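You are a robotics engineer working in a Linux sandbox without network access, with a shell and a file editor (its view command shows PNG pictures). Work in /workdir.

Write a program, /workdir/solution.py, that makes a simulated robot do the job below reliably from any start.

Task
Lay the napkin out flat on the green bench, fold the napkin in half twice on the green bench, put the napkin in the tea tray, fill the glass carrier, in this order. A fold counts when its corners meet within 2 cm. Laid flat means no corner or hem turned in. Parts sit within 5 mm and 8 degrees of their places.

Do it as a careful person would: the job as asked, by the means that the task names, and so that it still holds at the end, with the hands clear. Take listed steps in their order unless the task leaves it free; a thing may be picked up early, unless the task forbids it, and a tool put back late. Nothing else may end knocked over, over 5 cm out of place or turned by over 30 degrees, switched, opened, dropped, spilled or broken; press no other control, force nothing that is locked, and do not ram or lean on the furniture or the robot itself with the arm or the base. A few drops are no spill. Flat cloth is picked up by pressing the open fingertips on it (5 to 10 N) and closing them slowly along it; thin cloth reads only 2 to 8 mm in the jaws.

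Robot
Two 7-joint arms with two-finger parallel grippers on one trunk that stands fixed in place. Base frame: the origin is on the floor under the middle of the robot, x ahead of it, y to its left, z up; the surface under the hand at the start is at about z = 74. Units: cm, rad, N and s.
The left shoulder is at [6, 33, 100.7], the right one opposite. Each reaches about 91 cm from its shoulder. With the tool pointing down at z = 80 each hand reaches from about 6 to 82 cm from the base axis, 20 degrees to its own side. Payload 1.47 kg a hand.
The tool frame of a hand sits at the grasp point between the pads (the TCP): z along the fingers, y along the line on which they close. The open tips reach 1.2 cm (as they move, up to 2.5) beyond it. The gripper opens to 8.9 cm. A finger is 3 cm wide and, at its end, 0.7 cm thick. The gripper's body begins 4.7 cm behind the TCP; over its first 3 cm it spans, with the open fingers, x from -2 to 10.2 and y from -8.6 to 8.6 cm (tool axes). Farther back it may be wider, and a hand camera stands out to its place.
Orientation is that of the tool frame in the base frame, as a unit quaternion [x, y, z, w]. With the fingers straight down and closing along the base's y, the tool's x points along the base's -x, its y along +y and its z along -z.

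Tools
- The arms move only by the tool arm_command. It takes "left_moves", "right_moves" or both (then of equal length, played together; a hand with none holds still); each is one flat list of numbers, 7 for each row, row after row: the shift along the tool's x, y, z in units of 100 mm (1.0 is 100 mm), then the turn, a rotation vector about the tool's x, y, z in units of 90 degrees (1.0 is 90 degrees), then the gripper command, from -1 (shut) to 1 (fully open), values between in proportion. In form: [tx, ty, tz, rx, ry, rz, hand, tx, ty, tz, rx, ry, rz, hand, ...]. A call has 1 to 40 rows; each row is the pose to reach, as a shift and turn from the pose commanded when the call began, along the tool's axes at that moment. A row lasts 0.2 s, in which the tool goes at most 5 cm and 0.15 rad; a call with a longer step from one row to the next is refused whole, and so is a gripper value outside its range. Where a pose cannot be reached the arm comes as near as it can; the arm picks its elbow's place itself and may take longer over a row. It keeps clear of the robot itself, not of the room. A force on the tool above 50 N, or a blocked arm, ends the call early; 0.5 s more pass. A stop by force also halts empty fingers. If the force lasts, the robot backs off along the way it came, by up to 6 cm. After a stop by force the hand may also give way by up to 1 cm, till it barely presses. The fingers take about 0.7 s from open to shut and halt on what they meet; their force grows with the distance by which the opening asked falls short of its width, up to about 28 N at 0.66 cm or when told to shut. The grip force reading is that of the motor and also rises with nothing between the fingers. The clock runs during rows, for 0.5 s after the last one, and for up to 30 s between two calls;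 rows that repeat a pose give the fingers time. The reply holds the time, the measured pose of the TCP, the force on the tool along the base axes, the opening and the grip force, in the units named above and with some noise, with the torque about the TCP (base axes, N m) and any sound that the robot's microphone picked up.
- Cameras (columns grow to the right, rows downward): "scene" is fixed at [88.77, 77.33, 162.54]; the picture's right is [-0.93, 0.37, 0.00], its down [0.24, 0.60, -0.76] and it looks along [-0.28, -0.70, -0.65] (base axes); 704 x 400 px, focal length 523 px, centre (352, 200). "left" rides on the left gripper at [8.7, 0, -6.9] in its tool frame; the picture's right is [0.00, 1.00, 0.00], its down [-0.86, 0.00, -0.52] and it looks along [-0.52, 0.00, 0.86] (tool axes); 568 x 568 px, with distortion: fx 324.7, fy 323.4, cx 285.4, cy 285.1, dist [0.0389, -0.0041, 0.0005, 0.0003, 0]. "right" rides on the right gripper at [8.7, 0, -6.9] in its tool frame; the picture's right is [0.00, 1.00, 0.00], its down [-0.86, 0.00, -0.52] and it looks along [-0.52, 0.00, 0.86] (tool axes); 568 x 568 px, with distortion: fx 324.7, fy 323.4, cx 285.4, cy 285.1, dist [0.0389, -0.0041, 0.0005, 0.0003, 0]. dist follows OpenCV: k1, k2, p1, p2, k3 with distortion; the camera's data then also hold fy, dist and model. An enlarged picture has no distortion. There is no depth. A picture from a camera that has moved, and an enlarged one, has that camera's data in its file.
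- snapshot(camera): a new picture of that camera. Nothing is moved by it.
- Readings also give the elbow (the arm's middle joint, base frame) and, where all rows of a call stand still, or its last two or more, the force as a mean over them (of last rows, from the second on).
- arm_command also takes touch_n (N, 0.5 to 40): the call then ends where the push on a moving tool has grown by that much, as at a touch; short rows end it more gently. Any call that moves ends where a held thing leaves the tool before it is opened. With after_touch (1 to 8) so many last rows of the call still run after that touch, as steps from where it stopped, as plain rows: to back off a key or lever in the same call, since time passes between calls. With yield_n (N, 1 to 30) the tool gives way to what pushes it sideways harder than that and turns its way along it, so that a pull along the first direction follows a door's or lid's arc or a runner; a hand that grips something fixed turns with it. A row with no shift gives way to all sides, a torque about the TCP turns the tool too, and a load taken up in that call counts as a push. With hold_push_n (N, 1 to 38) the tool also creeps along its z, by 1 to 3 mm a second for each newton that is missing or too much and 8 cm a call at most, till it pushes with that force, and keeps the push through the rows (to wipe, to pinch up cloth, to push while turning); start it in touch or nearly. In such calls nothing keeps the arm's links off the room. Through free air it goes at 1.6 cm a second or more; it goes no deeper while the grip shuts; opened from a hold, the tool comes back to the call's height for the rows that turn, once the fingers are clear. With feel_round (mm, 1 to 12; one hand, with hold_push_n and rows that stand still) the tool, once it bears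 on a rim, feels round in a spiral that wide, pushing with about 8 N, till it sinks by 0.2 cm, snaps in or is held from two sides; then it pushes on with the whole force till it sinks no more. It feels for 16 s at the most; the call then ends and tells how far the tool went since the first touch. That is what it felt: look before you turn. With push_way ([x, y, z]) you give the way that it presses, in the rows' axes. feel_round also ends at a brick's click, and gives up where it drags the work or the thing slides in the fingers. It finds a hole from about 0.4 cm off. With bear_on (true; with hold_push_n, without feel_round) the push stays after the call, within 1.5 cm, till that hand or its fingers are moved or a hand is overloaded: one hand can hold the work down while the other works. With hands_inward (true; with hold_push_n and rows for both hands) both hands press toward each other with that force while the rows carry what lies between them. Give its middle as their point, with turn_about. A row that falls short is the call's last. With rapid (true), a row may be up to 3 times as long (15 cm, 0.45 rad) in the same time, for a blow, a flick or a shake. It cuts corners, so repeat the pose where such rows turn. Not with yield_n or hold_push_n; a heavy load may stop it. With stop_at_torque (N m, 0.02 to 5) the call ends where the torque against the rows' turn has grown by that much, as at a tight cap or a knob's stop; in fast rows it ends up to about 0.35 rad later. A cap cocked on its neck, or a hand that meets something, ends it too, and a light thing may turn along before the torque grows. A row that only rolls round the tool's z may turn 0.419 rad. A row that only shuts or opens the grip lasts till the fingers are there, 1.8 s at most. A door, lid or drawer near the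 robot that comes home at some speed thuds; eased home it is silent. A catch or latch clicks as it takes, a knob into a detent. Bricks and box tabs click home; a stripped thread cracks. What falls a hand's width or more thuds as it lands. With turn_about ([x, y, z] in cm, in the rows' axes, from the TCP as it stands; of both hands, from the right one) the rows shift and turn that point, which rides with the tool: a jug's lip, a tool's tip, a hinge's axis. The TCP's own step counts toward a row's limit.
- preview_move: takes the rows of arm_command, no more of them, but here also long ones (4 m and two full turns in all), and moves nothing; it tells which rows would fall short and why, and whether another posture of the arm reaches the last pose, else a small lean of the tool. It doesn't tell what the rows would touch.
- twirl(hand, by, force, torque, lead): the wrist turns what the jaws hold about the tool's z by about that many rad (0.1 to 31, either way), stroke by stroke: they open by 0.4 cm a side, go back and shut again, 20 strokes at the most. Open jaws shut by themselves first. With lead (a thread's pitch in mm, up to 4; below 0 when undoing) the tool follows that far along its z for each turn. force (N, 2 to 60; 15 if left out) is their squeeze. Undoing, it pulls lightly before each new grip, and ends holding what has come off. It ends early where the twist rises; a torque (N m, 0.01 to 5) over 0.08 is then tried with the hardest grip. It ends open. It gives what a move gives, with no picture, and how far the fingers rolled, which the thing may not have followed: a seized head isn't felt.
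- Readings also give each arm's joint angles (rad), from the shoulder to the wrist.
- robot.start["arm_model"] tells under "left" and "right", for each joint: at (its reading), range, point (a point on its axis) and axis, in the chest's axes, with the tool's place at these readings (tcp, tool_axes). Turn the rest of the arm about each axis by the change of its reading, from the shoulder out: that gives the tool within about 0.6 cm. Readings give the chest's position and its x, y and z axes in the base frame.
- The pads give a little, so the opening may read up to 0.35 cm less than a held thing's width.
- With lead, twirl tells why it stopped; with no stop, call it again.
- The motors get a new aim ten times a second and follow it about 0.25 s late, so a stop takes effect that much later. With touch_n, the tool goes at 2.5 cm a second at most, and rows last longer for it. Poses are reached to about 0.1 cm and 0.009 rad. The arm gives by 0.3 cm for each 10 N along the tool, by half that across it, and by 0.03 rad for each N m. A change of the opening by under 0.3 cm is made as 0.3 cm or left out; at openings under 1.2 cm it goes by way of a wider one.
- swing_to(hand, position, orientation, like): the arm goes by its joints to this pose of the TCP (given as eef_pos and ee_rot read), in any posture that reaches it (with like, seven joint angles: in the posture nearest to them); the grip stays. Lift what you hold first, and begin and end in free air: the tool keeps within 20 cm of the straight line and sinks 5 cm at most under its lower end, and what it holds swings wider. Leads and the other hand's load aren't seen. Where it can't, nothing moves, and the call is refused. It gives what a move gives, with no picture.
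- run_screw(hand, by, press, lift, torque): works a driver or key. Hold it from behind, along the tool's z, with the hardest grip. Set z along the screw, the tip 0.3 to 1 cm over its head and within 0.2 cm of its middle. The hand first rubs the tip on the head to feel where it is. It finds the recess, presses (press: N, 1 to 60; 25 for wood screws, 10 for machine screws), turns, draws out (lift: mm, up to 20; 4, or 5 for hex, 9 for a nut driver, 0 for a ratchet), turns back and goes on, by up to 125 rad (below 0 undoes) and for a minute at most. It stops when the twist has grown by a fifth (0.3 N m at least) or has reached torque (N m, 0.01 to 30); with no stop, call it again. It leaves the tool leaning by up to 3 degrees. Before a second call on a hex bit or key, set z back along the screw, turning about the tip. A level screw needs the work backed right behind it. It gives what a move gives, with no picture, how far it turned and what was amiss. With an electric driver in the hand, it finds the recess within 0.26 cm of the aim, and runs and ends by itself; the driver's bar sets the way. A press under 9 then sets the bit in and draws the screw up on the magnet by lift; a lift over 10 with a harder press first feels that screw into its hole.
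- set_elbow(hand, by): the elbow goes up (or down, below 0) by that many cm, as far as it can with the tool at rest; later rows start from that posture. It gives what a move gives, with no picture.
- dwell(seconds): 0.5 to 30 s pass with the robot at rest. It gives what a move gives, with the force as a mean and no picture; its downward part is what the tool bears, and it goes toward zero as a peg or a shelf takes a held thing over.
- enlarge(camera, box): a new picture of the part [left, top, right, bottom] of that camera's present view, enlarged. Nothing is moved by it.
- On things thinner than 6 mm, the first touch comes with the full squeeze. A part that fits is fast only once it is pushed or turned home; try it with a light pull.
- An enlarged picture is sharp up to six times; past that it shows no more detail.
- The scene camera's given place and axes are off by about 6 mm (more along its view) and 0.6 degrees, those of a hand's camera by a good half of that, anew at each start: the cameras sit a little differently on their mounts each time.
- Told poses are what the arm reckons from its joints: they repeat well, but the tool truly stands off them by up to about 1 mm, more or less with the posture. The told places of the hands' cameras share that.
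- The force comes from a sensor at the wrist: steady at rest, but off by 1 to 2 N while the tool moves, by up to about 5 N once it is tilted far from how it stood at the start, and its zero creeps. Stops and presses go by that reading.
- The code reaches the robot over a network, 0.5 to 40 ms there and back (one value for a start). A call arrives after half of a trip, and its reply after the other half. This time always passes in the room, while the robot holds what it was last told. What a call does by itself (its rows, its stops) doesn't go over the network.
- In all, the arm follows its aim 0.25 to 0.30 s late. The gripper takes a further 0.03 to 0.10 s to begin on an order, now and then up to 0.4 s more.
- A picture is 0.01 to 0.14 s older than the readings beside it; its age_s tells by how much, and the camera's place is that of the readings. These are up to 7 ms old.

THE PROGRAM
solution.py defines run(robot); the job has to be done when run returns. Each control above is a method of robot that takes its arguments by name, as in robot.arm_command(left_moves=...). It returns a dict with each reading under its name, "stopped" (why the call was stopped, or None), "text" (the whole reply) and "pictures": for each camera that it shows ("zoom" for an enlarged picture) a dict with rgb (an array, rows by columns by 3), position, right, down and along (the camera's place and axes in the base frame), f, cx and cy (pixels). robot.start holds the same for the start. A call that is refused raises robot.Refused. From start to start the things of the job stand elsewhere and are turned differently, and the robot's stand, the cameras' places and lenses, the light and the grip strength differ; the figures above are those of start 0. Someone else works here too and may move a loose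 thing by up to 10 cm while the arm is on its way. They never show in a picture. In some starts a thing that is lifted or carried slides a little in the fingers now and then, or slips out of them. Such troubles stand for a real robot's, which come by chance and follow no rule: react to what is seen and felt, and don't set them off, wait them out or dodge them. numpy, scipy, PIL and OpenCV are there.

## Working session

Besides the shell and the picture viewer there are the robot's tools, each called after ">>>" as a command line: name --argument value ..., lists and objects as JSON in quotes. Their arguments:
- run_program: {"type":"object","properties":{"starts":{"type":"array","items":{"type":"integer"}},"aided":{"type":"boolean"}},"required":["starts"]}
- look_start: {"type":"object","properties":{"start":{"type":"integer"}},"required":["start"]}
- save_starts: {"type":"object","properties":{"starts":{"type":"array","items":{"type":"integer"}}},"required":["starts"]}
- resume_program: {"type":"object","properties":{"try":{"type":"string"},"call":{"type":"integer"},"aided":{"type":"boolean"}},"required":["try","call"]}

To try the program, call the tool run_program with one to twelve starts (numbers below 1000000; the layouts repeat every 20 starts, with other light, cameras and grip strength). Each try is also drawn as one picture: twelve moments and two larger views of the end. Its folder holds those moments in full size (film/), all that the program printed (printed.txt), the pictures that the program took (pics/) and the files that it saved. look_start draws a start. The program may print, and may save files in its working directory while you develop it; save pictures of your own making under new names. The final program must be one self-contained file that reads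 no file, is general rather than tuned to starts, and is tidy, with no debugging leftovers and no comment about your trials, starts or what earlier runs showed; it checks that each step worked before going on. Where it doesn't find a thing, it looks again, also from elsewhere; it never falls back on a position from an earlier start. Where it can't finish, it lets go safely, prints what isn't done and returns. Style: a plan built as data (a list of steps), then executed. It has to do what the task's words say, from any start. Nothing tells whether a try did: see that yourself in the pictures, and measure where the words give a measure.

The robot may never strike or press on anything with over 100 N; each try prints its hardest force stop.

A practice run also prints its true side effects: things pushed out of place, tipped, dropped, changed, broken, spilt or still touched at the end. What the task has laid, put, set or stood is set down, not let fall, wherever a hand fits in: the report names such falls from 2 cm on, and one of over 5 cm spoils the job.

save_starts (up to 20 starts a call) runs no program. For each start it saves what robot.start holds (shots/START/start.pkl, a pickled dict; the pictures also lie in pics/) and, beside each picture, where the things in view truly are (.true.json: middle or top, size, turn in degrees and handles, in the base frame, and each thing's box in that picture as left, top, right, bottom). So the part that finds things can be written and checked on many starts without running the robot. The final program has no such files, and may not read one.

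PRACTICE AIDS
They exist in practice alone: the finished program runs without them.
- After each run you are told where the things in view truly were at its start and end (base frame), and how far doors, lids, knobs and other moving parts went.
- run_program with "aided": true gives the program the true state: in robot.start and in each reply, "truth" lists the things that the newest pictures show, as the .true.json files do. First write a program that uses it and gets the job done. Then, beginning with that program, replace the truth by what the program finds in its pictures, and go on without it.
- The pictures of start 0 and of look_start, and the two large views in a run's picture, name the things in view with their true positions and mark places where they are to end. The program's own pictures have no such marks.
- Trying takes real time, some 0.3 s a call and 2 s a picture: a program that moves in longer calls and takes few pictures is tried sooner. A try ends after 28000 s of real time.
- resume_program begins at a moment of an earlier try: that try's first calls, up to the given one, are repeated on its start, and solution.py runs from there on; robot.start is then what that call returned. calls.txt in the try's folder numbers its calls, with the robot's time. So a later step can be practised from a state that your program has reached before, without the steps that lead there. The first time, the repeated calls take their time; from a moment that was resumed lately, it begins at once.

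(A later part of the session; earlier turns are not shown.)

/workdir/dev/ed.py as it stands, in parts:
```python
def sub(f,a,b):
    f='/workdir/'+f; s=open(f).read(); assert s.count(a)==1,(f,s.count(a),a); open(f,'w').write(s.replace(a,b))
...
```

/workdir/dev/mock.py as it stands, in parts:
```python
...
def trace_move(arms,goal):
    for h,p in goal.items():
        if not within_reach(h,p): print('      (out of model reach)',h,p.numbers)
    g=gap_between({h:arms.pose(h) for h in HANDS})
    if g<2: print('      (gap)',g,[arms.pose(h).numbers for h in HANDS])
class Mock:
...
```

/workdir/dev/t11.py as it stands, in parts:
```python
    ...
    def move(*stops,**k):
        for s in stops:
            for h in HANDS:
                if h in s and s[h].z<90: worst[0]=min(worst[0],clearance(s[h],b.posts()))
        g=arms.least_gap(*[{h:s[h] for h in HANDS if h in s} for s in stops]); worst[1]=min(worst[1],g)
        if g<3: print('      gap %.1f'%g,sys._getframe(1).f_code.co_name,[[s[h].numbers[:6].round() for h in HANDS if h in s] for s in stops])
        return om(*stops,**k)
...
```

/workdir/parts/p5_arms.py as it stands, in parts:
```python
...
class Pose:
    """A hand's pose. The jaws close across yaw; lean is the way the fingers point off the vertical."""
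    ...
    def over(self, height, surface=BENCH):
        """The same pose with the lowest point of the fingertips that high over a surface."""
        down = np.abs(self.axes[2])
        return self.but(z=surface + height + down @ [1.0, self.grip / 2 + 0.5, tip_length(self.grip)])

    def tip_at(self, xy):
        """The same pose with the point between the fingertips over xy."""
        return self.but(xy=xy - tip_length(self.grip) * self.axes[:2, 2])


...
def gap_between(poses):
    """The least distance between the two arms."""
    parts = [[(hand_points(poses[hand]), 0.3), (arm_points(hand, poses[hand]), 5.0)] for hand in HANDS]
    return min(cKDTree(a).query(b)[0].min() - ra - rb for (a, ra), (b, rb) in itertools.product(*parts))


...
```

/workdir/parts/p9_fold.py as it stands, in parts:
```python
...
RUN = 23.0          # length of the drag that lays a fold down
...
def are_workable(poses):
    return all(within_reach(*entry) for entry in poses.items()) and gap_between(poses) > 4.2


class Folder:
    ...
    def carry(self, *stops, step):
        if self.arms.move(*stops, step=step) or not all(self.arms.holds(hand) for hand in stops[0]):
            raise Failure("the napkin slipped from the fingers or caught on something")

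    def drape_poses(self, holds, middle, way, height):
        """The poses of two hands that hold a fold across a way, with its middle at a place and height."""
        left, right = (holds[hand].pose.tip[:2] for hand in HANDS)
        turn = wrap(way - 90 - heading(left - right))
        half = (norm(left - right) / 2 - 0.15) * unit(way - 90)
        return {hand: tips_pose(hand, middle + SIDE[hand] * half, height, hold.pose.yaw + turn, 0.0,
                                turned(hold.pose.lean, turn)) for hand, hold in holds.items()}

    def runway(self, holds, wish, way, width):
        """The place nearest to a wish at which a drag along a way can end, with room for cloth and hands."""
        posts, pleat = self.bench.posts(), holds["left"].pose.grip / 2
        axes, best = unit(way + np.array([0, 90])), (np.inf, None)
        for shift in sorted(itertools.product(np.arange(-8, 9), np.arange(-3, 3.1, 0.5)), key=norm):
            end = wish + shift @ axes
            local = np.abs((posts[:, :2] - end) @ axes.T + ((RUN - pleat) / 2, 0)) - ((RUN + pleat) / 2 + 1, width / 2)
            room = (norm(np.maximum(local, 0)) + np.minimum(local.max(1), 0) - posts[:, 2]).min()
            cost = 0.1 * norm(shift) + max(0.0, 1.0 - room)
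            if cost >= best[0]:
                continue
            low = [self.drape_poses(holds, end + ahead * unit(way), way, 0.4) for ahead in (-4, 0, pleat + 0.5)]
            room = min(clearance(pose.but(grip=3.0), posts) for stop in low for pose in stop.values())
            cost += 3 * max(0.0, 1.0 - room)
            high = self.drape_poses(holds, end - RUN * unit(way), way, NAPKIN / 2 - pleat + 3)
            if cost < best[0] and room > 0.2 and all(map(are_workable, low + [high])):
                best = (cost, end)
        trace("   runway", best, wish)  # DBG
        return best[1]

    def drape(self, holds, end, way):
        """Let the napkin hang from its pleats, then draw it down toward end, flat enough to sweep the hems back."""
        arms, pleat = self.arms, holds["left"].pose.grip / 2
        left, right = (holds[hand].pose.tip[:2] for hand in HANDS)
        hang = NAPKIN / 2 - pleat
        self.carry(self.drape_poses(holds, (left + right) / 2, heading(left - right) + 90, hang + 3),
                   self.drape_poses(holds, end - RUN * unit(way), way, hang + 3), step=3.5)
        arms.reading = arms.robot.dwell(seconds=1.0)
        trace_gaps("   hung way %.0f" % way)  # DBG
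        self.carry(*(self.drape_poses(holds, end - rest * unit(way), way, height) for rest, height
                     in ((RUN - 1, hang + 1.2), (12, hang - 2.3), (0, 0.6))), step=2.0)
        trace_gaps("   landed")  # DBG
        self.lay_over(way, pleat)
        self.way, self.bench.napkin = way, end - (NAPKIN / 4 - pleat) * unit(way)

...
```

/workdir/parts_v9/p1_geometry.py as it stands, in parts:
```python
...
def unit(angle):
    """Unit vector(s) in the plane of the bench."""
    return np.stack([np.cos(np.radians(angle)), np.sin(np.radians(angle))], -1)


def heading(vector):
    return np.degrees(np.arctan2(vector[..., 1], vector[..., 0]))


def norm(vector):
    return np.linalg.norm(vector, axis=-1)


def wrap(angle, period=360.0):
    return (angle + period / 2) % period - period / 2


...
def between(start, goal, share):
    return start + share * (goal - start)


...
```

```bash
cd /workdir && head -8 runs/046_start69/moves.txt | cut -c1-250; cat runs/046_start69/calls.txt | tail -12 | cut -c1-200; cat > /tmp/g.py <<'E'
exec(open('/workdir/dev/mock.py').read())
L=Pose(34.8,-31.9,92.5,0,28,0,3)
for z in (77,83,88,94): print(z,gap_between({'left':L,'right':Pose(48.9,-32,z,180,0,0,3)}))
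for x in (35,38,41):
  for y in (-32,-24):
    for ll,rl in ((28,0),(31,0),(34,0),(28,-8),(22,-8),(22,-14)):
        print(x,y,ll,rl,[round(gap_between({'left':Pose(0,0,0,0,ll,0,g).over(h).tip_at(np.array([x+0.6,y+dy])),'right':Pose(0,0,0,180,rl,0,g).over(h).tip_at(np.array([x+14,y+dy]))}),1) for g,dy,h in ((8.9,0,0),(8.9,0,5.5),(0,0,5),(0,0,10),(0,0,15),(0,8,10),(0,8,15),(0,16,15),(0,5,10),(0,-7,0.6),(3,-12,5))])
E
python3 /tmp/g.py
```

```text
1 212.6 real 34 l [ 34.9 -32.   82.4   0.4  27.8   0.3] w2.97 F[1.0, 0.0, -0.3] J[ 58  56  27  65 -55  66 -81] r [ 48.9 -32.   82.8 179.8   0.1   0.1] w3.03 F[0.2, 0.3, 0.1] J[  5   5  -3 136   1  39   1] 
2 213.5 real 36 l [ 34.8 -31.9  92.5   0.4  27.7   0.3] w2.97 F[0.8, -0.4, -0.4] J[ 59  50  29  59 -51  75 -88]  left hand out of reach, approached as far as the arm can: row 2 (row 2: the arm would meet the other arm; short by 1.5 cm and 0.0 rad)
3 214.2 real 38 l [ 34.8 -31.9  92.6   0.4  27.8   0.3] w2.97 F[0.9, 0.1, 0.0] J[ 59  50  29  59 -51  75 -88]  left hand out of reach, approached as far as the arm can: row 1 (row 1: the arm would meet the other arm; short by 8.6 cm and 0.14 rad)
4 215.0 real 38 l [ 34.8 -31.9  92.6   0.4  27.8   0.3] w2.97 F[0.9, 0.1, 0.0] J[ 59  50  29  59 -51  75 -88]  left hand out of reach, approached as far as the arm can: row 1 (row 1: the arm would meet the other arm; short by 1.4 cm and 0.0 rad)
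5 215.7 real 40 l [ 34.8 -31.9  92.6   0.4  27.8   0.3] w2.97 F[0.9, 0.0, -0.1] J[ 59  50  29  59 -51  75 -88]  left hand out of reach, approached as far as the arm can: row 1 (row 1: the arm would meet the other arm; short by 8.6 cm and 0.14 rad)
6 216.6 real 41 r [ 48.9 -32.   94.  179.8   0.3  -0. ] w3.03 F[0.0, -0.1, -0.2] J[  5  -6  -3 129   0  57   2] 
7 217.4 real 42 l [ 34.8 -31.9  94.    0.4  27.8   0.3] w2.97 F[1.0, -0.2, -0.2] J[ 59  49  29  58 -51  76 -89] 
8 219.7 real 45 l [ 38.2  36.1 101.8  59.8   0.   -0.3] w2.97 F[-0.2, -0.1, 0.4] J[   3  -31   -7  137   -3   74 -122] 
118 224.1 s arm_command
119 224.1 s snapshot
120 225.7 s arm_command
121 225.7 s snapshot
122 228.4 s arm_command
123 228.4 s snapshot
124 233.1 s arm_command
125 236.4 s arm_command
126 237.3 s arm_command
127 238.2 s arm_command
128 239.2 s arm_command
129 239.2 s snapshot
77 -5.455840561776078
83 -5.126644155109823
88 -4.142084097634819
94 -1.9392843577831727
35 -32 28 0 [np.float64(5.0), np.float64(2.9), np.float64(3.0), np.float64(0.6), np.float64(-2.1), np.float64(1.7), np.float64(-0.4), np.float64(2.3), np.float64(1.1), np.float64(5.1), np.float64(4.1)]
35 -32 31 0 [np.float64(6.5), np.float64(4.3), np.float64(4.5), np.float64(2.0), np.float64(-0.8), np.float64(3.1), np.float64(0.7), np.float64(3.5), np.float64(2.5), np.float64(6.7), np.float64(5.5)]
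35 -32 34 0 [np.float64(7.6), np.float64(5.7), np.float64(6.0), np.float64(3.4), np.float64(0.5), np.float64(4.4), np.float64(1.9), np.float64(4.6), np.float64(3.8), np.float64(8.2), np.float64(6.9)]
35 -32 28 -8 [np.float64(7.3), np.float64(4.9), np.float64(5.1), np.float64(2.4), np.float64(-0.7), np.float64(3.3), np.float64(0.8), np.float64(3.6), np.float64(2.8), np.float64(7.4), np.float64(6.0)]
35 -32 22 -8 [np.float64(4.6), np.float64(2.2), np.float64(2.4), np.float64(-0.2), np.float64(-2.8), np.float64(0.9), np.float64(-1.3), np.float64(1.6), np.float64(0.3), np.float64(4.5), np.float64(3.3)]
35 -32 22 -14 [np.float64(5.9), np.float64(3.4), np.float64(3.5), np.float64(0.8), np.float64(-2.2), np.float64(1.8), np.float64(-0.6), np.float64(2.3), np.float64(1.3), np.float64(5.8), np.float64(4.5)]
35 -24 28 0 [np.float64(5.4), np.float64(3.6), np.float64(3.7), np.float64(1.7), np.float64(-0.4), np.float64(3.7), np.float64(2.3), np.float64(5.1), np.float64(2.9), np.float64(4.9), np.float64(3.1)]
35 -24 31 0 [np.float64(6.9), np.float64(4.9), np.float64(5.2), np.float64(3.1), np.float64(0.7), np.float64(5.0), np.float64(3.5), np.float64(6.2), np.float64(4.2), np.float64(6.5), np.float64(4.6)]
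35 -24 34 0 [np.float64(7.6), np.float64(6.3), np.float64(6.6), np.float64(4.4), np.float64(1.9), np.float64(6.3), np.float64(4.6), np.float64(7.3), np.float64(5.6), np.float64(8.0), np.float64(6.1)]
35 -24 28 -8 [np.float64(7.7), np.float64(5.6), np.float64(5.7), np.float64(3.3), np.float64(0.8), np.float64(5.3), np.float64(3.6), np.float64(6.5), np.float64(4.5), np.float64(7.2), np.float64(5.1)]
35 -24 22 -8 [np.float64(5.0), np.float64(2.9), np.float64(3.0), np.float64(0.9), np.float64(-1.3), np.float64(3.1), np.float64(1.6), np.float64(4.5), np.float64(2.2), np.float64(4.3), np.float64(2.4)]
35 -24 22 -14 [np.float64(6.3), np.float64(4.1), np.float64(4.2), np.float64(1.8), np.float64(-0.6), np.float64(3.9), np.float64(2.3), np.float64(5.4), np.float64(3.1), np.float64(5.6), np.float64(3.6)]
38 -32 28 0 [np.float64(4.4), np.float64(2.4), np.float64(2.5), np.float64(0.3), np.float64(-2.3), np.float64(1.2), np.float64(-0.9), np.float64(1.7), np.float64(0.7), np.float64(4.6), np.float64(3.5)]
38 -32 31 0 [np.float64(5.9), np.float64(3.8), np.float64(4.0), np.float64(1.6), np.float64(-1.1), np.float64(2.5), np.float64(0.2), np.float64(2.8), np.float64(2.0), np.float64(6.1), np.float64(4.9)]
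38 -32 34 0 [np.float64(7.4), np.float64(5.2), np.float64(5.5), np.float64(3.0), np.float64(0.3), np.float64(3.8), np.float64(1.5), np.float64(3.9), np.float64(3.4), np.float64(7.6), np.float64(6.3)]
38 -32 28 -8 [np.float64(6.6), np.float64(4.2), np.float64(4.4), np.float64(1.8), np.float64(-1.2), np.float64(2.7), np.float64(0.2), np.float64(2.9), np.float64(2.2), np.float64(6.6), np.float64(5.2)]
38 -32 22 -8 [np.float64(3.8), np.float64(1.6), np.float64(1.8), np.float64(-0.7), np.float64(-3.3), np.float64(0.3), np.float64(-1.8), np.float64(0.9), np.float64(-0.3), np.float64(3.7), np.float64(2.7)]
38 -32 22 -14 [np.float64(5.1), np.float64(2.6), np.float64(2.7), np.float64(0.0), np.float64(-2.9), np.float64(1.0), np.float64(-1.4), np.float64(1.5), np.float64(0.5), np.float64(4.9), np.float64(3.6)]
38 -24 28 0 [np.float64(4.8), np.float64(3.0), np.float64(3.2), np.float64(1.2), np.float64(-0.9), np.float64(3.1), np.float64(1.7), np.float64(4.3), np.float64(2.3), np.float64(4.4), np.float64(2.6)]
38 -24 31 0 [np.float64(6.3), np.float64(4.4), np.float64(4.6), np.float64(2.5), np.float64(0.2), np.float64(4.4), np.float64(2.8), np.float64(5.4), np.float64(3.6), np.float64(5.9), np.float64(4.1)]
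38 -24 34 0 [np.float64(7.6), np.float64(5.7), np.float64(6.1), np.float64(3.8), np.float64(1.5), np.float64(5.7), np.float64(3.9), np.float64(6.6), np.float64(4.9), np.float64(7.4), np.float64(5.6)]
38 -24 28 -8 [np.float64(6.9), np.float64(4.8), np.float64(5.0), np.float64(2.7), np.float64(0.2), np.float64(4.5), np.float64(2.9), np.float64(5.6), np.float64(3.8), np.float64(6.5), np.float64(4.4)]
38 -24 22 -8 [np.float64(4.2), np.float64(2.2), np.float64(2.4), np.float64(0.3), np.float64(-1.8), np.float64(2.3), np.float64(0.9), np.float64(3.8), np.float64(1.5), np.float64(3.6), np.float64(1.9)]
38 -24 22 -14 [np.float64(5.5), np.float64(3.2), np.float64(3.3), np.float64(1.0), np.float64(-1.4), np.float64(3.1), np.float64(1.5), np.float64(4.5), np.float64(2.2), np.float64(4.7), np.float64(2.8)]
41 -32 28 0 [np.float64(3.8), np.float64(1.8), np.float64(2.0), np.float64(-0.2), np.float64(-2.7), np.float64(0.7), np.float64(-1.4), np.float64(1.1), np.float64(0.2), np.float64(3.9), np.float64(2.8)]
41 -32 31 0 [np.float64(5.3), np.float64(3.2), np.float64(3.4), np.float64(1.1), np.float64(-1.5), np.float64(1.9), np.float64(-0.3), np.float64(2.1), np.float64(1.5), np.float64(5.4), np.float64(4.2)]
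41 -32 34 0 [np.float64(6.8), np.float64(4.6), np.float64(4.9), np.float64(2.4), np.float64(-0.2), np.float64(3.2), np.float64(0.9), np.float64(3.2), np.float64(2.8), np.float64(6.9), np.float64(5.7)]
41 -32 28 -8 [np.float64(5.7), np.float64(3.4), np.float64(3.6), np.float64(1.0), np.float64(-1.9), np.float64(1.9), np.float64(-0.6), np.float64(2.0), np.float64(1.4), np.float64(5.7), np.float64(4.4)]
41 -32 22 -8 [np.float64(3.0), np.float64(1.0), np.float64(1.0), np.float64(-1.4), np.float64(-3.9), np.float64(-0.5), np.float64(-2.5), np.float64(0.1), np.float64(-1.0), np.float64(3.0), np.float64(1.9)]
41 -32 22 -14 [np.float64(4.0), np.float64(1.7), np.float64(1.7), np.float64(-0.9), np.float64(-3.7), np.float64(0.0), np.float64(-2.2), np.float64(0.6), np.float64(-0.5), np.float64(3.9), np.float64(2.7)]
41 -24 28 0 [np.float64(4.2), np.float64(2.4), np.float64(2.5), np.float64(0.7), np.float64(-1.4), np.float64(2.4), np.float64(1.1), np.float64(3.6), np.float64(1.7), np.float64(3.7), np.float64(2.0)]
41 -24 31 0 [np.float64(5.6), np.float64(3.7), np.float64(4.0), np.float64(1.9), np.float64(-0.3), np.float64(3.7), np.float64(2.1), np.float64(4.7), np.float64(3.0), np.float64(5.2), np.float64(3.5)]
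41 -24 34 0 [np.float64(7.1), np.float64(5.1), np.float64(5.4), np.float64(3.2), np.float64(0.9), np.float64(4.9), np.float64(3.2), np.float64(5.7), np.float64(4.2), np.float64(6.7), np.float64(5.0)]
41 -24 28 -8 [np.float64(6.1), np.float64(3.9), np.float64(4.1), np.float64(1.9), np.float64(-0.6), np.float64(3.7), np.float64(2.0), np.float64(4.7), np.float64(3.0), np.float64(5.6), np.float64(3.6)]
41 -24 22 -8 [np.float64(3.4), np.float64(1.5), np.float64(1.6), np.float64(-0.5), np.float64(-2.5), np.float64(1.5), np.float64(0.1), np.float64(3.0), np.float64(0.7), np.float64(2.8), np.float64(1.0)]
41 -24 22 -14 [np.float64(4.4), np.float64(2.3), np.float64(2.4), np.float64(0.0), np.float64(-2.2), np.float64(2.1), np.float64(0.6), np.float64(3.6), np.float64(1.2), np.float64(3.7), np.float64(1.8)]
```

```bash
cd /workdir && python3 - <<'E'
exec(open('dev/ed.py').read())
f='parts/p9_fold.py'
sub(f,'gap_between(poses) > 4.2','gap_between(poses) > 2.0')
sub(f,'cost = 0.1 * norm(shift) + max(0.0, 1.0 - room)','cost = 0.2 * norm(shift) + max(0.0, 1.0 - room)')
sub(f,'cost += 3 * max(0.0, 1.0 - room)','cost += 4 * max(0.0, 0.9 - room)')
sub(f,'''        self.carry(self.drape_poses(holds, (left + right) / 2, heading(left - right) + 90, hang + 3),
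                   self.drape_poses(holds, end - RUN * unit(way), way, hang + 3), step=3.5)
''','''        swing = wrap(heading(left - right) + 90 - way)
        self.carry(*(self.drape_poses(holds, between((left + right) / 2, end - RUN * unit(way), share),
                                      way + (1 - share) * swing, height)
                     for share, height in ((0, 7), (0.4, hang), (1, hang + 3))), step=3.5)
''')
E
python3 dev/build.py dev dev/x10.py; sed -i 's/if g<3: print/if g<0.5: print/' dev/t11.py; sed -i 's/if g<2: print/if g<0: print/' dev/mock.py; time python3 dev/t11.py 2>&1 | cut -c1-320 | sed 's/np.float64//; s/array//g'
```

```text
1990 lines
0 [ 50.05 -19.4 ] 0.0
       runway ((0.24999999999999947), ([ 36.05, -18.9 ])) [ 36.05 -19.4 ]
    worst [1.5 5.8]
       runway ((0.2), ([ 43.33, -26.9 ])) [ 43.33 -25.9 ]
    worst [2.2 2.7] [28.  0.]
    worst [2.5 9. ] [ 0. -0.] 1s
1 [ 50.05 -14.  ] 8.0
       runway ((0.0), ([ 36.19, -15.95])) [ 36.19 -15.95]
    worst [2.3 5.8]
       runway ((0.0), ([ 44.36, -21.87])) [ 44.36 -21.87]
    worst [4.2 2.3] [27.73  3.9 ]
    worst [2.5 9. ] [-0.  0.] 1s
2 [ 48.75 -13.35] 6.0
       runway ((0.1), ([ 34.77, -14.32])) [ 34.83 -14.81]
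    worst [1.6 5.8]
       runway ((0.2), ([ 42.85, -21.51])) [ 42.74 -20.52]
    worst [2.4 2.6] [27.85  2.93]
    worst [2.5 9. ] [-0. -0.] 1s
3 [ 48.75 -20.45] 0.0
       runway ((0.0), ([ 34.75, -20.45])) [ 34.75 -20.45]
    worst [2.9 5.8]
       runway ((0.0), ([ 42.03, -27.45])) [ 42.03 -27.45]
    worst [5.  2.8] [28.  0.]
    worst [2.5 9. ] [ 0. -0.] 1s
4 [ 48.75 -24.85] 0.0
       runway ((0.0), ([ 34.75, -24.85])) [ 34.75 -24.85]
    worst [2.6 5.8]
       runway ((0.0), ([ 42.03, -31.85])) [ 42.03 -31.85]
    worst [5.  2.3] [30.34 -5.53]
    worst [2.5 9. ] [0. 0.] 1s
5 [ 48.75 -14.75] 0.0
       runway ((0.0), ([ 34.75, -14.75])) [ 34.75 -14.75]
    worst [3.3 5.8]
       runway ((0.0), ([ 42.03, -21.75])) [ 42.03 -21.75]
    worst [4.8 3.3] [28.  0.]
    worst [2.5 9. ] [ 0. -0.] 1s
6 [ 50.05 -29.55] 0.0
       runway ((0.0), ([ 36.05, -29.55])) [ 36.05 -29.55]
    worst [2.6 5.8]
       runway ((0.2), ([ 43.33, -35.55])) [ 43.33 -36.55]
    worst [5.1 0.9] [ 34.32 -14.7 ]
    worst [2.5 9. ] [ 0. -0.] 1s
7 [ 48.75 -27.7 ] 0.0
       runway ((0.8781767594794971), ([ 34.75, -27.7 ])) [ 34.75 -27.7 ]
    worst [1.2 5.8]
       runway ((0.2), ([ 42.03, -35.7 ])) [ 42.03 -34.7 ]
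    worst [1.8 1.3] [ 34.04 -14.82]
    worst [2.5 9. ] [ 0. -0.] 1s
8 [ 48.75 -19.45] 0.0
       runway ((0.233233925779507), ([ 34.75, -18.95])) [ 34.75 -19.45]
    worst [1.5 5.8]
       runway ((0.14999999999999414), ([ 42.03, -25.95])) [ 42.03 -25.95]
    worst [3.3 2.9] [28.  0.]
    worst [2.5 9. ] [ 0. -0.] 1s
9 [ 48.75 -24.15] 0.0
       runway ((0.1), ([ 34.75, -23.65])) [ 34.75 -24.15]
    worst [1.8 5.8]
       runway ((0.0), ([ 42.03, -30.65])) [ 42.03 -30.65]
    worst [3.5 2.6] [29.58 -3.67]
    worst [2.5 9. ] [0. 0.] 1s
10 [ 48.75 -14.65] 0.0
       runway ((0.1), ([ 34.75, -14.15])) [ 34.75 -14.65]
    worst [2.5 5.8]
       runway ((0.0), ([ 42.03, -21.15])) [ 42.03 -21.15]
    worst [4.9 3.3] [28. -0.]
    worst [2.5 9. ] [0. 0.] 1s
11 [ 50.05 -16.95] 0.0
       runway ((0.45369258819289754), ([ 34.05, -16.45])) [ 36.05 -16.95]
    worst [1.7 5.8]
       runway ((0.2), ([ 41.33, -24.45])) [ 41.33 -23.45]
    worst [4.5 3.1] [28.  0.]
    worst [2.5 9. ] [0. 0.] 1s
12 [ 50.05 -14.9 ] 0.0
       runway ((0.0), ([ 36.05, -14.9 ])) [ 36.05 -14.9 ]
    worst [2.7 5.8]
       runway ((0.0), ([ 43.33, -21.9 ])) [ 43.33 -21.9 ]
    worst [5.3 3. ] [28.  0.]
    worst [2.5 9. ] [ 0. -0.] 1s
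13 [ 48.75 -14.35] 0.0
       runway ((0.0), ([ 34.75, -14.35])) [ 34.75 -14.35]
    worst [2.5 5.8]
       runway ((0.0), ([ 42.03, -21.35])) [ 42.03 -21.35]
    worst [3.6 3.3] [28.  0.]
    worst [2.5 9. ] [ 0. -0.] 1s
14 [ 50.25 -27.05] 0.0
       runway ((0.19436731433619636), ([ 36.25, -27.05])) [ 36.25 -27.05]
    worst [0.9 5.8]
       runway ((0.0), ([ 43.53, -34.05])) [ 43.53 -34.05]
    worst [3.4 1.4] [ 32.79 -11.  ]
    worst [2.5 9. ] [ 0. -0.] 1s
15 [ 51.75 -14.05] -2.0
       runway ((0.0), ([ 37.76, -13.56])) [ 37.76 -13.56]
    worst [1.6 5.8]
       runway ((0.0), ([ 44.78, -20.81])) [ 44.78 -20.81]
    worst [4.3 3.2] [27.98 -0.98]
    worst [2.5 9. ] [0. 0.] 1s
16 [ 50.05 -13.35] -2.0
       runway ((0.012044920390784641), ([ 36.06, -12.86])) [ 36.06 -12.86]
    worst [2.  5.8]
       runway ((0.0), ([ 43.08, -20.11])) [ 43.08 -20.11]
    worst [3.4 3.6] [27.98 -0.98]
    worst [2.5 9. ] [0. 0.] 1s
17 [ 48.75 -12.95] 0.0
       runway ((0.5097298999508674), ([ 34.75, -12.45])) [ 34.75 -12.95]
    worst [1.  5.8]
       runway ((0.2), ([ 42.03, -20.45])) [ 42.03 -19.45]
    worst [3.6 3.4] [28.  0.]
    worst [2.5 9. ] [ 0. -0.] 1s
18 [ 50.05 -15.4 ] 0.0
       runway ((0.0), ([ 36.05, -15.4 ])) [ 36.05 -15.4 ]
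    worst [2.5 5.8]
       runway ((0.0), ([ 43.33, -22.4 ])) [ 43.33 -22.4 ]
    worst [4.2 3. ] [28.  0.]
    worst [2.5 9. ] [ 0. -0.] 1s
19 [ 48.75 -31.7 ] 0.0
       runway ((0.0), ([ 34.75, -31.7 ])) [ 34.75 -31.7 ]
    worst [3.5 5.8]
       runway ((0.5656854249492381), ([ 40.03, -36.7 ])) [ 42.03 -38.7 ]
    worst [6.8 0.7] [ 34.34 -16.85]
    worst [2.5 9. ] [0. 0.] 2s
real	0m30.774s
user	0m30.922s
sys	0m0.048s
```

>>> run_program --starts '[81,82,84,86,87,88,91,94,95,97,99,100]' --aided true

```text
start 81: the program ran to its end; ended at 541 s after 312 calls; force stops 0; side effects: none; picture: runs/053_start81/film.png
truly, at the start (base frame, cm): napkin middle [52.0, -15.0, 76.1], its own corners [[53.4, -13.5, 74.1], [42.5, -20.2, 74.6], [46.4, -12.5, 75.2], [53.2, -17.6, 78.9]], 17% lying open; green bench top [69.8, -14.8, 74.0], turned -90.0 degrees; tea tray top [53.5, -45.5, 74.4], turned -85.0 degrees; glass carrier middle [61.2, 14.4, 80.7], turned -88.0 degrees; chai glass middle [36.7, 6.4, 78.0], turned -109.0 degrees; chai glass middle [37.9, 19.6, 78.0], turned -96.0 degrees; chai glass middle [45.9, 8.9, 78.0], turned -102.0 degrees; chai glass middle [48.3, 19.3, 78.0], turned -81.0 degrees; tea tray middle [53.5, -45.5, 75.1], turned -85.0 degrees
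truly, at the end (base frame, cm): napkin middle [40.3, -16.5, 74.5], its own corners [[40.7, -2.9, 74.3], [43.4, -6.4, 74.2], [48.7, -9.4, 74.6], [46.7, -7.1, 74.2]], 32% lying open; green bench top [69.8, -14.8, 74.0], turned -90.0 degrees; tea tray top [53.5, -45.5, 74.4], turned -85.0 degrees; glass carrier middle [61.2, 14.4, 80.7], turned -88.0 degrees; chai glass middle [36.7, 6.4, 78.0], turned -109.0 degrees; chai glass middle [37.9, 19.6, 78.0], turned -96.0 degrees; chai glass middle [45.9, 8.9, 78.0], turned -102.0 degrees; chai glass middle [48.3, 19.3, 78.0], turned -81.0 degrees

start 82: the program ran to its end; ended at 513 s after 277 calls; force stops 0; side effects: none; picture: runs/053_start82/film.png
truly, at the start (base frame, cm): napkin middle [47.0, -15.0, 76.1], its own corners [[48.4, -13.6, 74.1], [37.5, -20.2, 74.6], [41.4, -12.6, 75.2], [48.2, -17.6, 78.9]], 17% lying open; green bench top [64.8, -14.8, 74.0], turned -90.0 degrees; tea tray top [45.1, -46.6, 74.4], turned -67.0 degrees; glass carrier middle [56.8, 14.5, 80.7], turned -85.0 degrees; chai glass middle [32.3, 6.2, 78.0], turned -96.0 degrees; chai glass middle [34.1, 17.1, 78.0], turned -95.0 degrees; chai glass middle [43.5, 7.2, 78.0], turned -101.0 degrees; chai glass middle [43.9, 18.7, 78.0], turned -74.0 degrees; tea tray middle [45.1, -46.6, 75.1], turned -67.0 degrees
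truly, at the end (base frame, cm): napkin middle [41.5, -20.1, 74.9], its own corners [[47.7, -12.5, 74.9], [49.6, -14.5, 74.1], [47.2, -9.3, 74.2], [46.1, -9.5, 74.1]], 25% lying open; green bench top [64.8, -14.8, 74.0], turned -90.0 degrees; tea tray top [45.1, -46.6, 74.4], turned -67.0 degrees; glass carrier middle [56.8, 14.5, 80.7], turned -85.0 degrees; chai glass middle [32.2, 6.5, 78.0], turned -98.0 degrees; chai glass middle [34.1, 17.1, 78.0], turned -95.0 degrees; chai glass middle [43.5, 7.2, 78.0], turned -101.0 degrees; chai glass middle [43.9, 18.7, 78.0], turned -74.0 degrees; tea tray middle [45.1, -46.6, 75.1], turned -67.0 degrees

start 84: the program ran to its end; ended at 584 s after 322 calls; force stops 0; side effects: none; picture: runs/053_start84/film.png
truly, at the start (base frame, cm): napkin middle [47.0, -25.0, 76.1], its own corners [[48.4, -23.5, 74.1], [37.5, -30.2, 74.6], [41.4, -22.5, 75.2], [48.2, -27.6, 78.9]], 17% lying open; green bench top [64.8, -24.8, 74.0], turned -90.0 degrees; tea tray top [48.7, -57.6, 74.4], turned -96.0 degrees; glass carrier middle [56.2, 4.8, 80.7], turned -124.0 degrees; chai glass middle [30.8, -2.5, 78.0], turned -102.0 degrees; chai glass middle [33.7, 9.2, 78.0], turned -56.0 degrees; chai glass middle [40.4, 0.6, 78.0], turned -94.0 degrees; chai glass middle [42.4, 9.8, 78.0], turned -95.0 degrees
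truly, at the end (base frame, cm): napkin middle [49.3, -28.8, 74.2], its own corners [[64.5, -43.2, 74.1], [67.8, -15.8, 74.1], [35.2, -12.4, 75.0], [31.9, -43.8, 74.1]], 92% lying open; green bench top [64.8, -24.8, 74.0], turned -90.0 degrees; tea tray top [48.6, -58.0, 74.4], turned -97.0 degrees; glass carrier middle [61.5, -1.5, 80.7], turned -128.0 degrees; chai glass middle [30.8, -2.5, 78.0], turned -102.0 degrees; chai glass middle [33.7, 9.2, 78.0], turned -56.0 degrees; chai glass middle [40.4, 0.6, 78.0], turned -94.0 degrees; chai glass middle [42.4, 9.8, 78.0], turned -95.0 degrees

start 86: the program ran to its end; ended at 590 s after 343 calls; force stops 0; side effects: none; picture: runs/053_start86/film.png
truly, at the start (base frame, cm): napkin middle [52.0, -30.0, 76.1], its own corners [[53.4, -28.5, 74.1], [42.5, -35.2, 74.6], [46.4, -27.5, 75.2], [53.2, -32.6, 78.9]], 17% lying open; green bench top [69.8, -29.8, 74.0], turned -90.0 degrees; tea tray top [49.8, -63.3, 74.4], turned -68.0 degrees; glass carrier middle [60.7, -3.4, 80.7], turned -80.0 degrees; chai glass middle [38.9, -6.8, 78.0], turned -82.0 degrees; chai glass middle [37.1, 1.6, 78.0], turned -79.0 degrees; chai glass middle [47.6, -5.1, 78.0], turned -92.0 degrees; chai glass middle [47.8, 4.2, 78.0], turned -98.0 degrees; tea tray middle [49.8, -63.3, 75.1], turned -68.0 degrees
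truly, at the end (base frame, cm): napkin middle [49.6, -61.4, 75.3], its own corners [[56.0, -52.4, 75.4], [55.8, -52.8, 74.5], [56.5, -55.5, 74.5], [56.6, -56.1, 74.5]], 21% lying open; green bench top [69.8, -29.8, 74.0], turned -90.0 degrees; tea tray top [49.8, -63.3, 74.4], turned -68.0 degrees; glass carrier middle [60.7, -3.4, 80.7], turned -80.0 degrees; chai glass middle [38.9, -6.8, 78.0], turned -82.0 degrees; chai glass middle [37.1, 1.6, 78.0], turned -79.0 degrees; chai glass middle [47.6, -5.1, 78.0], turned -92.0 degrees; chai glass middle [47.8, 4.2, 78.0], turned -98.0 degrees; tea tray middle [49.8, -63.3, 75.1], turned -68.0 degrees

start 87: the program ran to its end; ended at 570 s after 316 calls; force stops 0; side effects: none; picture: runs/053_start87/film.png
truly, at the start (base frame, cm): napkin middle [42.0, -30.0, 76.1], its own corners [[43.4, -28.5, 74.1], [32.5, -35.2, 74.6], [36.4, -27.5, 75.2], [43.2, -32.6, 78.9]], 17% lying open; green bench top [59.8, -29.8, 74.0], turned -90.0 degrees; tea tray top [42.1, -59.7, 74.4], turned -106.0 degrees; glass carrier middle [49.5, 2.2, 80.7], turned -99.0 degrees; chai glass middle [27.9, -7.4, 78.0], turned -107.0 degrees; chai glass middle [27.3, 3.4, 78.0], turned -85.0 degrees; chai glass middle [36.2, -7.2, 78.0], turned -96.0 degrees; chai glass middle [35.8, 3.1, 78.0], turned -87.0 degrees; tea tray middle [42.1, -59.7, 75.1], turned -106.0 degrees
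truly, at the end (base frame, cm): napkin middle [50.4, -25.1, 74.2], its own corners [[67.1, -43.1, 74.1], [64.8, -13.2, 74.3], [38.9, -8.9, 74.1], [34.2, -41.3, 74.4]], 96% lying open; green bench top [59.8, -29.8, 74.0], turned -90.0 degrees; tea tray top [42.3, -60.5, 74.4], turned -104.0 degrees; glass carrier middle [49.5, 2.2, 80.7], turned -99.0 degrees; chai glass middle [27.9, -7.4, 78.0], turned -107.0 degrees; chai glass middle [27.3, 3.4, 78.0], turned -85.0 degrees; chai glass middle [36.2, -7.3, 78.0], turned -96.0 degrees; chai glass middle [35.8, 3.1, 78.0], turned -87.0 degrees

start 88: the program ran to its end; ended at 575 s after 312 calls; force stops 0; side effects: none; picture: runs/053_start88/film.png
truly, at the start (base frame, cm): napkin middle [42.0, -20.0, 76.1], its own corners [[43.4, -18.6, 74.1], [32.5, -25.2, 74.6], [36.4, -17.6, 75.2], [43.2, -22.6, 78.9]], 17% lying open; green bench top [59.8, -19.8, 74.0], turned -90.0 degrees; tea tray top [40.8, -49.7, 74.4], turned -88.0 degrees; glass carrier middle [51.5, 6.3, 80.7], turned -108.0 degrees; chai glass middle [26.7, 2.4, 78.0], turned -63.0 degrees; chai glass middle [26.6, 14.1, 78.0], turned -68.0 degrees; chai glass middle [36.2, 1.6, 78.0], turned -100.0 degrees; chai glass middle [38.0, 13.0, 78.0], turned -68.0 degrees; tea tray middle [40.8, -49.7, 75.1], turned -88.0 degrees
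truly, at the end (base frame, cm): napkin middle [50.1, -21.1, 74.1], its own corners [[32.9, -4.2, 74.1], [32.9, -36.6, 74.1], [66.1, -38.4, 74.1], [65.5, -5.8, 74.1]], 98% lying open; green bench top [59.8, -19.8, 74.0], turned -90.0 degrees; tea tray top [40.8, -49.8, 74.4], turned -88.0 degrees; glass carrier middle [51.5, 6.3, 80.7], turned -108.0 degrees; chai glass middle [26.7, 2.4, 78.0], turned -63.0 degrees; chai glass middle [26.6, 14.1, 78.0], turned -68.0 degrees; chai glass middle [36.2, 1.6, 78.0], turned -100.0 degrees; chai glass middle [38.0, 13.0, 78.0], turned -68.0 degrees

start 91: the program ran to its end; ended at 433 s after 267 calls; force stops 0; side effects: none; picture: runs/053_start91/film.png
truly, at the start (base frame, cm): napkin middle [52.0, -20.0, 76.1], its own corners [[53.4, -18.5, 74.1], [42.5, -25.2, 74.6], [46.4, -17.5, 75.2], [53.2, -22.6, 78.9]], 17% lying open; green bench top [69.8, -19.8, 74.0], turned -90.0 degrees; tea tray top [52.5, -49.2, 74.4], turned -72.0 degrees; glass carrier middle [61.0, 7.8, 80.7], turned -94.0 degrees; chai glass middle [36.4, 4.3, 78.0], turned -89.0 degrees; chai glass middle [39.2, 13.4, 78.0], turned -114.0 degrees; chai glass middle [48.0, 4.0, 78.0], turned -78.0 degrees; chai glass middle [49.0, 12.0, 78.0], turned -85.0 degrees; tea tray middle [52.5, -49.2, 75.1], turned -72.0 degrees
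truly, at the end (base frame, cm): napkin middle [52.0, -20.0, 76.1], its own corners [[53.4, -18.5, 74.1], [42.5, -25.2, 74.6], [46.4, -17.5, 75.2], [53.2, -22.6, 78.9]], 17% lying open; green bench top [69.8, -19.8, 74.0], turned -90.0 degrees; tea tray top [52.5, -49.2, 74.4], turned -72.0 degrees; glass carrier middle [61.0, 7.8, 80.7], turned -94.0 degrees; chai glass middle [36.4, 4.3, 78.0], turned -89.0 degrees; chai glass middle [39.2, 13.4, 78.0], turned -114.0 degrees; chai glass middle [48.0, 4.0, 78.0], turned -78.0 degrees; chai glass middle [49.0, 12.0, 78.0], turned -85.0 degrees

start 94: the program ran to its end; ended at 572 s after 328 calls; force stops 0; side effects: none; picture: runs/053_start94/film.png
truly, at the start (base frame, cm): napkin middle [42.0, -30.0, 76.1], its own corners [[43.4, -28.6, 74.1], [32.5, -35.2, 74.6], [36.4, -27.6, 75.2], [43.2, -32.6, 78.9]], 17% lying open; green bench top [59.8, -29.8, 74.0], turned -90.0 degrees; tea tray top [43.7, -59.8, 74.4], turned -76.0 degrees; glass carrier middle [52.4, -0.7, 80.7], turned -105.0 degrees; chai glass middle [29.4, -7.1, 78.0], turned -82.0 degrees; chai glass middle [30.0, 5.5, 78.0], turned -89.0 degrees; chai glass middle [37.0, -5.5, 78.0], turned -87.0 degrees; chai glass middle [39.3, 4.5, 78.0], turned -74.0 degrees; tea tray middle [43.7, -59.8, 75.1], turned -76.0 degrees
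truly, at the end (base frame, cm): napkin middle [54.0, -27.5, 74.7], its own corners [[70.2, -17.5, 74.3], [66.2, -16.3, 74.2], [48.4, -39.0, 74.2], [53.7, -42.0, 74.1]], 39% lying open; green bench top [59.8, -29.8, 74.0], turned -90.0 degrees; tea tray top [43.7, -59.8, 74.4], turned -76.0 degrees; glass carrier middle [53.1, -0.9, 80.7], turned -105.0 degrees; chai glass middle [29.4, -7.1, 78.0], turned -82.0 degrees; chai glass middle [30.0, 5.5, 78.0], turned -89.0 degrees; chai glass middle [37.0, -5.5, 78.0], turned -87.0 degrees; chai glass middle [39.3, 4.5, 78.0], turned -74.0 degrees; tea tray middle [43.7, -59.8, 75.1], turned -76.0 degrees

start 95: the program ran to its end; ended at 584 s after 320 calls; force stops 0; side effects: none; picture: runs/053_start95/film.png
truly, at the start (base frame, cm): napkin middle [47.0, -15.0, 76.1], its own corners [[48.4, -13.5, 74.1], [37.5, -20.2, 74.6], [41.4, -12.5, 75.2], [48.2, -17.6, 78.9]], 17% lying open; green bench top [64.8, -14.8, 74.0], turned -90.0 degrees; tea tray top [45.1, -46.8, 74.4], turned -100.0 degrees; glass carrier middle [55.8, 14.2, 80.7], turned -119.0 degrees; chai glass middle [31.6, 7.4, 78.0], turned -93.0 degrees; chai glass middle [30.9, 20.2, 78.0], turned -88.0 degrees; chai glass middle [41.6, 9.6, 78.0], turned -94.0 degrees; chai glass middle [40.4, 18.2, 78.0], turned -89.0 degrees; tea tray middle [45.1, -46.8, 75.1], turned -100.0 degrees
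truly, at the end (base frame, cm): napkin middle [52.9, -11.9, 74.2], its own corners [[66.9, -31.6, 74.1], [69.1, 0.1, 74.1], [39.0, 6.7, 74.7], [35.1, -26.3, 74.2]], 98% lying open; green bench top [64.8, -14.8, 74.0], turned -90.0 degrees; tea tray top [44.6, -47.0, 74.4], turned -98.0 degrees; glass carrier middle [55.8, 14.2, 80.7], turned -119.0 degrees; chai glass middle [31.6, 7.4, 78.0], turned -93.0 degrees; chai glass middle [30.9, 20.2, 78.0], turned -88.0 degrees; chai glass middle [41.6, 9.6, 78.0], turned -94.0 degrees; chai glass middle [40.4, 18.2, 78.0], turned -89.0 degrees

start 97: the program ran to its end; ended at 636 s after 360 calls; force stops 0; side effects: none; picture: runs/053_start97/film.png
truly, at the start (base frame, cm): napkin middle [47.0, -15.0, 76.1], its own corners [[48.4, -13.5, 74.1], [37.5, -20.2, 74.6], [41.4, -12.5, 75.2], [48.2, -17.6, 78.9]], 17% lying open; green bench top [64.8, -14.8, 74.0], turned -90.0 degrees; tea tray top [47.5, -45.7, 74.4], turned -113.0 degrees; glass carrier middle [53.5, 11.9, 80.7], turned -92.0 degrees; chai glass middle [32.0, 8.5, 78.0], turned -93.0 degrees; chai glass middle [31.6, 19.5, 78.0], turned -90.0 degrees; chai glass middle [40.4, 7.6, 78.0], turned -89.0 degrees; chai glass middle [41.7, 19.9, 78.0], turned -86.0 degrees; tea tray middle [47.5, -45.7, 75.1], turned -113.0 degrees
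truly, at the end (base frame, cm): napkin middle [48.4, -43.8, 75.5], its own corners [[59.0, -41.3, 74.5], [58.0, -41.3, 74.5], [58.0, -42.0, 74.5], [58.0, -41.6, 74.7]], 19% lying open; green bench top [64.8, -14.8, 74.0], turned -90.0 degrees; tea tray top [47.5, -45.7, 74.4], turned -113.0 degrees; glass carrier middle [53.5, 11.9, 80.7], turned -92.0 degrees; chai glass middle [32.0, 8.5, 78.0], turned -93.0 degrees; chai glass middle [31.6, 19.5, 78.0], turned -90.0 degrees; chai glass middle [40.4, 7.6, 78.0], turned -89.0 degrees; chai glass middle [41.7, 19.9, 78.0], turned -86.0 degrees; tea tray middle [47.5, -45.7, 75.1], turned -113.0 degrees

start 99: the program ran to its end; ended at 574 s after 339 calls; force stops 0; side effects: none; picture: runs/053_start99/film.png
truly, at the start (base frame, cm): napkin middle [47.0, -30.0, 76.1], its own corners [[48.4, -28.6, 74.1], [37.5, -35.2, 74.6], [41.4, -27.6, 75.2], [48.2, -32.6, 78.9]], 17% lying open; green bench top [64.8, -29.8, 74.0], turned -90.0 degrees; tea tray top [47.9, -64.7, 74.4], turned -86.0 degrees; glass carrier middle [54.7, -3.3, 80.7], turned -78.0 degrees; chai glass middle [31.9, -6.6, 78.0], turned -82.0 degrees; chai glass middle [31.7, 4.0, 78.0], turned -64.0 degrees; chai glass middle [41.0, -8.7, 78.0], turned -113.0 degrees; chai glass middle [40.1, 0.1, 78.0], turned -88.0 degrees; tea tray middle [47.9, -64.7, 75.1], turned -86.0 degrees
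truly, at the end (base frame, cm): napkin middle [49.6, -29.9, 74.2], its own corners [[67.3, -46.7, 74.1], [63.4, -20.1, 74.1], [33.3, -14.3, 74.1], [33.9, -46.8, 74.2]], 95% lying open; green bench top [64.8, -29.8, 74.0], turned -90.0 degrees; tea tray top [47.9, -64.7, 74.4], turned -86.0 degrees; glass carrier middle [54.7, -3.3, 80.7], turned -78.0 degrees; chai glass middle [34.8, -5.7, 78.0], turned -82.0 degrees; chai glass middle [31.7, 4.0, 78.0], turned -64.0 degrees; chai glass middle [41.0, -8.7, 78.0], turned -113.0 degrees; chai glass middle [40.1, 0.1, 78.0], turned -88.0 degrees

start 100: the program ran to its end; ended at 583 s after 320 calls; force stops 0; side effects: napkin is still touched; picture: runs/053_start100/film.png
truly, at the start (base frame, cm): napkin middle [52.0, -20.0, 76.1], its own corners [[53.4, -18.5, 74.1], [42.5, -25.2, 74.6], [46.4, -17.5, 75.2], [53.2, -22.6, 78.9]], 17% lying open; green bench top [69.8, -19.8, 74.0], turned -90.0 degrees; tea tray top [52.7, -52.9, 74.4], turned -117.0 degrees; glass carrier middle [59.7, 10.3, 80.7], turned -94.0 degrees; chai glass middle [37.0, 4.2, 78.0], turned -87.0 degrees; chai glass middle [38.1, 15.0, 78.0], turned -108.0 degrees; chai glass middle [46.2, 1.4, 78.0], turned -57.0 degrees; chai glass middle [46.2, 10.1, 78.0], turned -86.0 degrees; tea tray middle [52.7, -52.9, 75.1], turned -117.0 degrees
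truly, at the end (base frame, cm): napkin middle [47.4, -20.6, 74.2], its own corners [[35.3, -33.1, 74.1], [31.9, -4.4, 74.1], [64.9, -5.4, 74.1], [60.3, -36.5, 74.9]], 93% lying open; green bench top [69.8, -19.8, 74.0], turned -90.0 degrees; tea tray top [52.7, -52.9, 74.4], turned -117.0 degrees; glass carrier middle [59.7, 10.3, 80.7], turned -94.0 degrees; chai glass middle [37.0, 4.2, 78.0], turned -87.0 degrees; chai glass middle [38.1, 15.0, 78.0], turned -108.0 degrees; chai glass middle [46.2, 1.4, 78.0], turned -57.0 degrees; chai glass middle [46.2, 10.1, 78.0], turned -86.0 degrees; tea tray middle [52.7, -52.9, 75.1], turned -117.0 degrees
```

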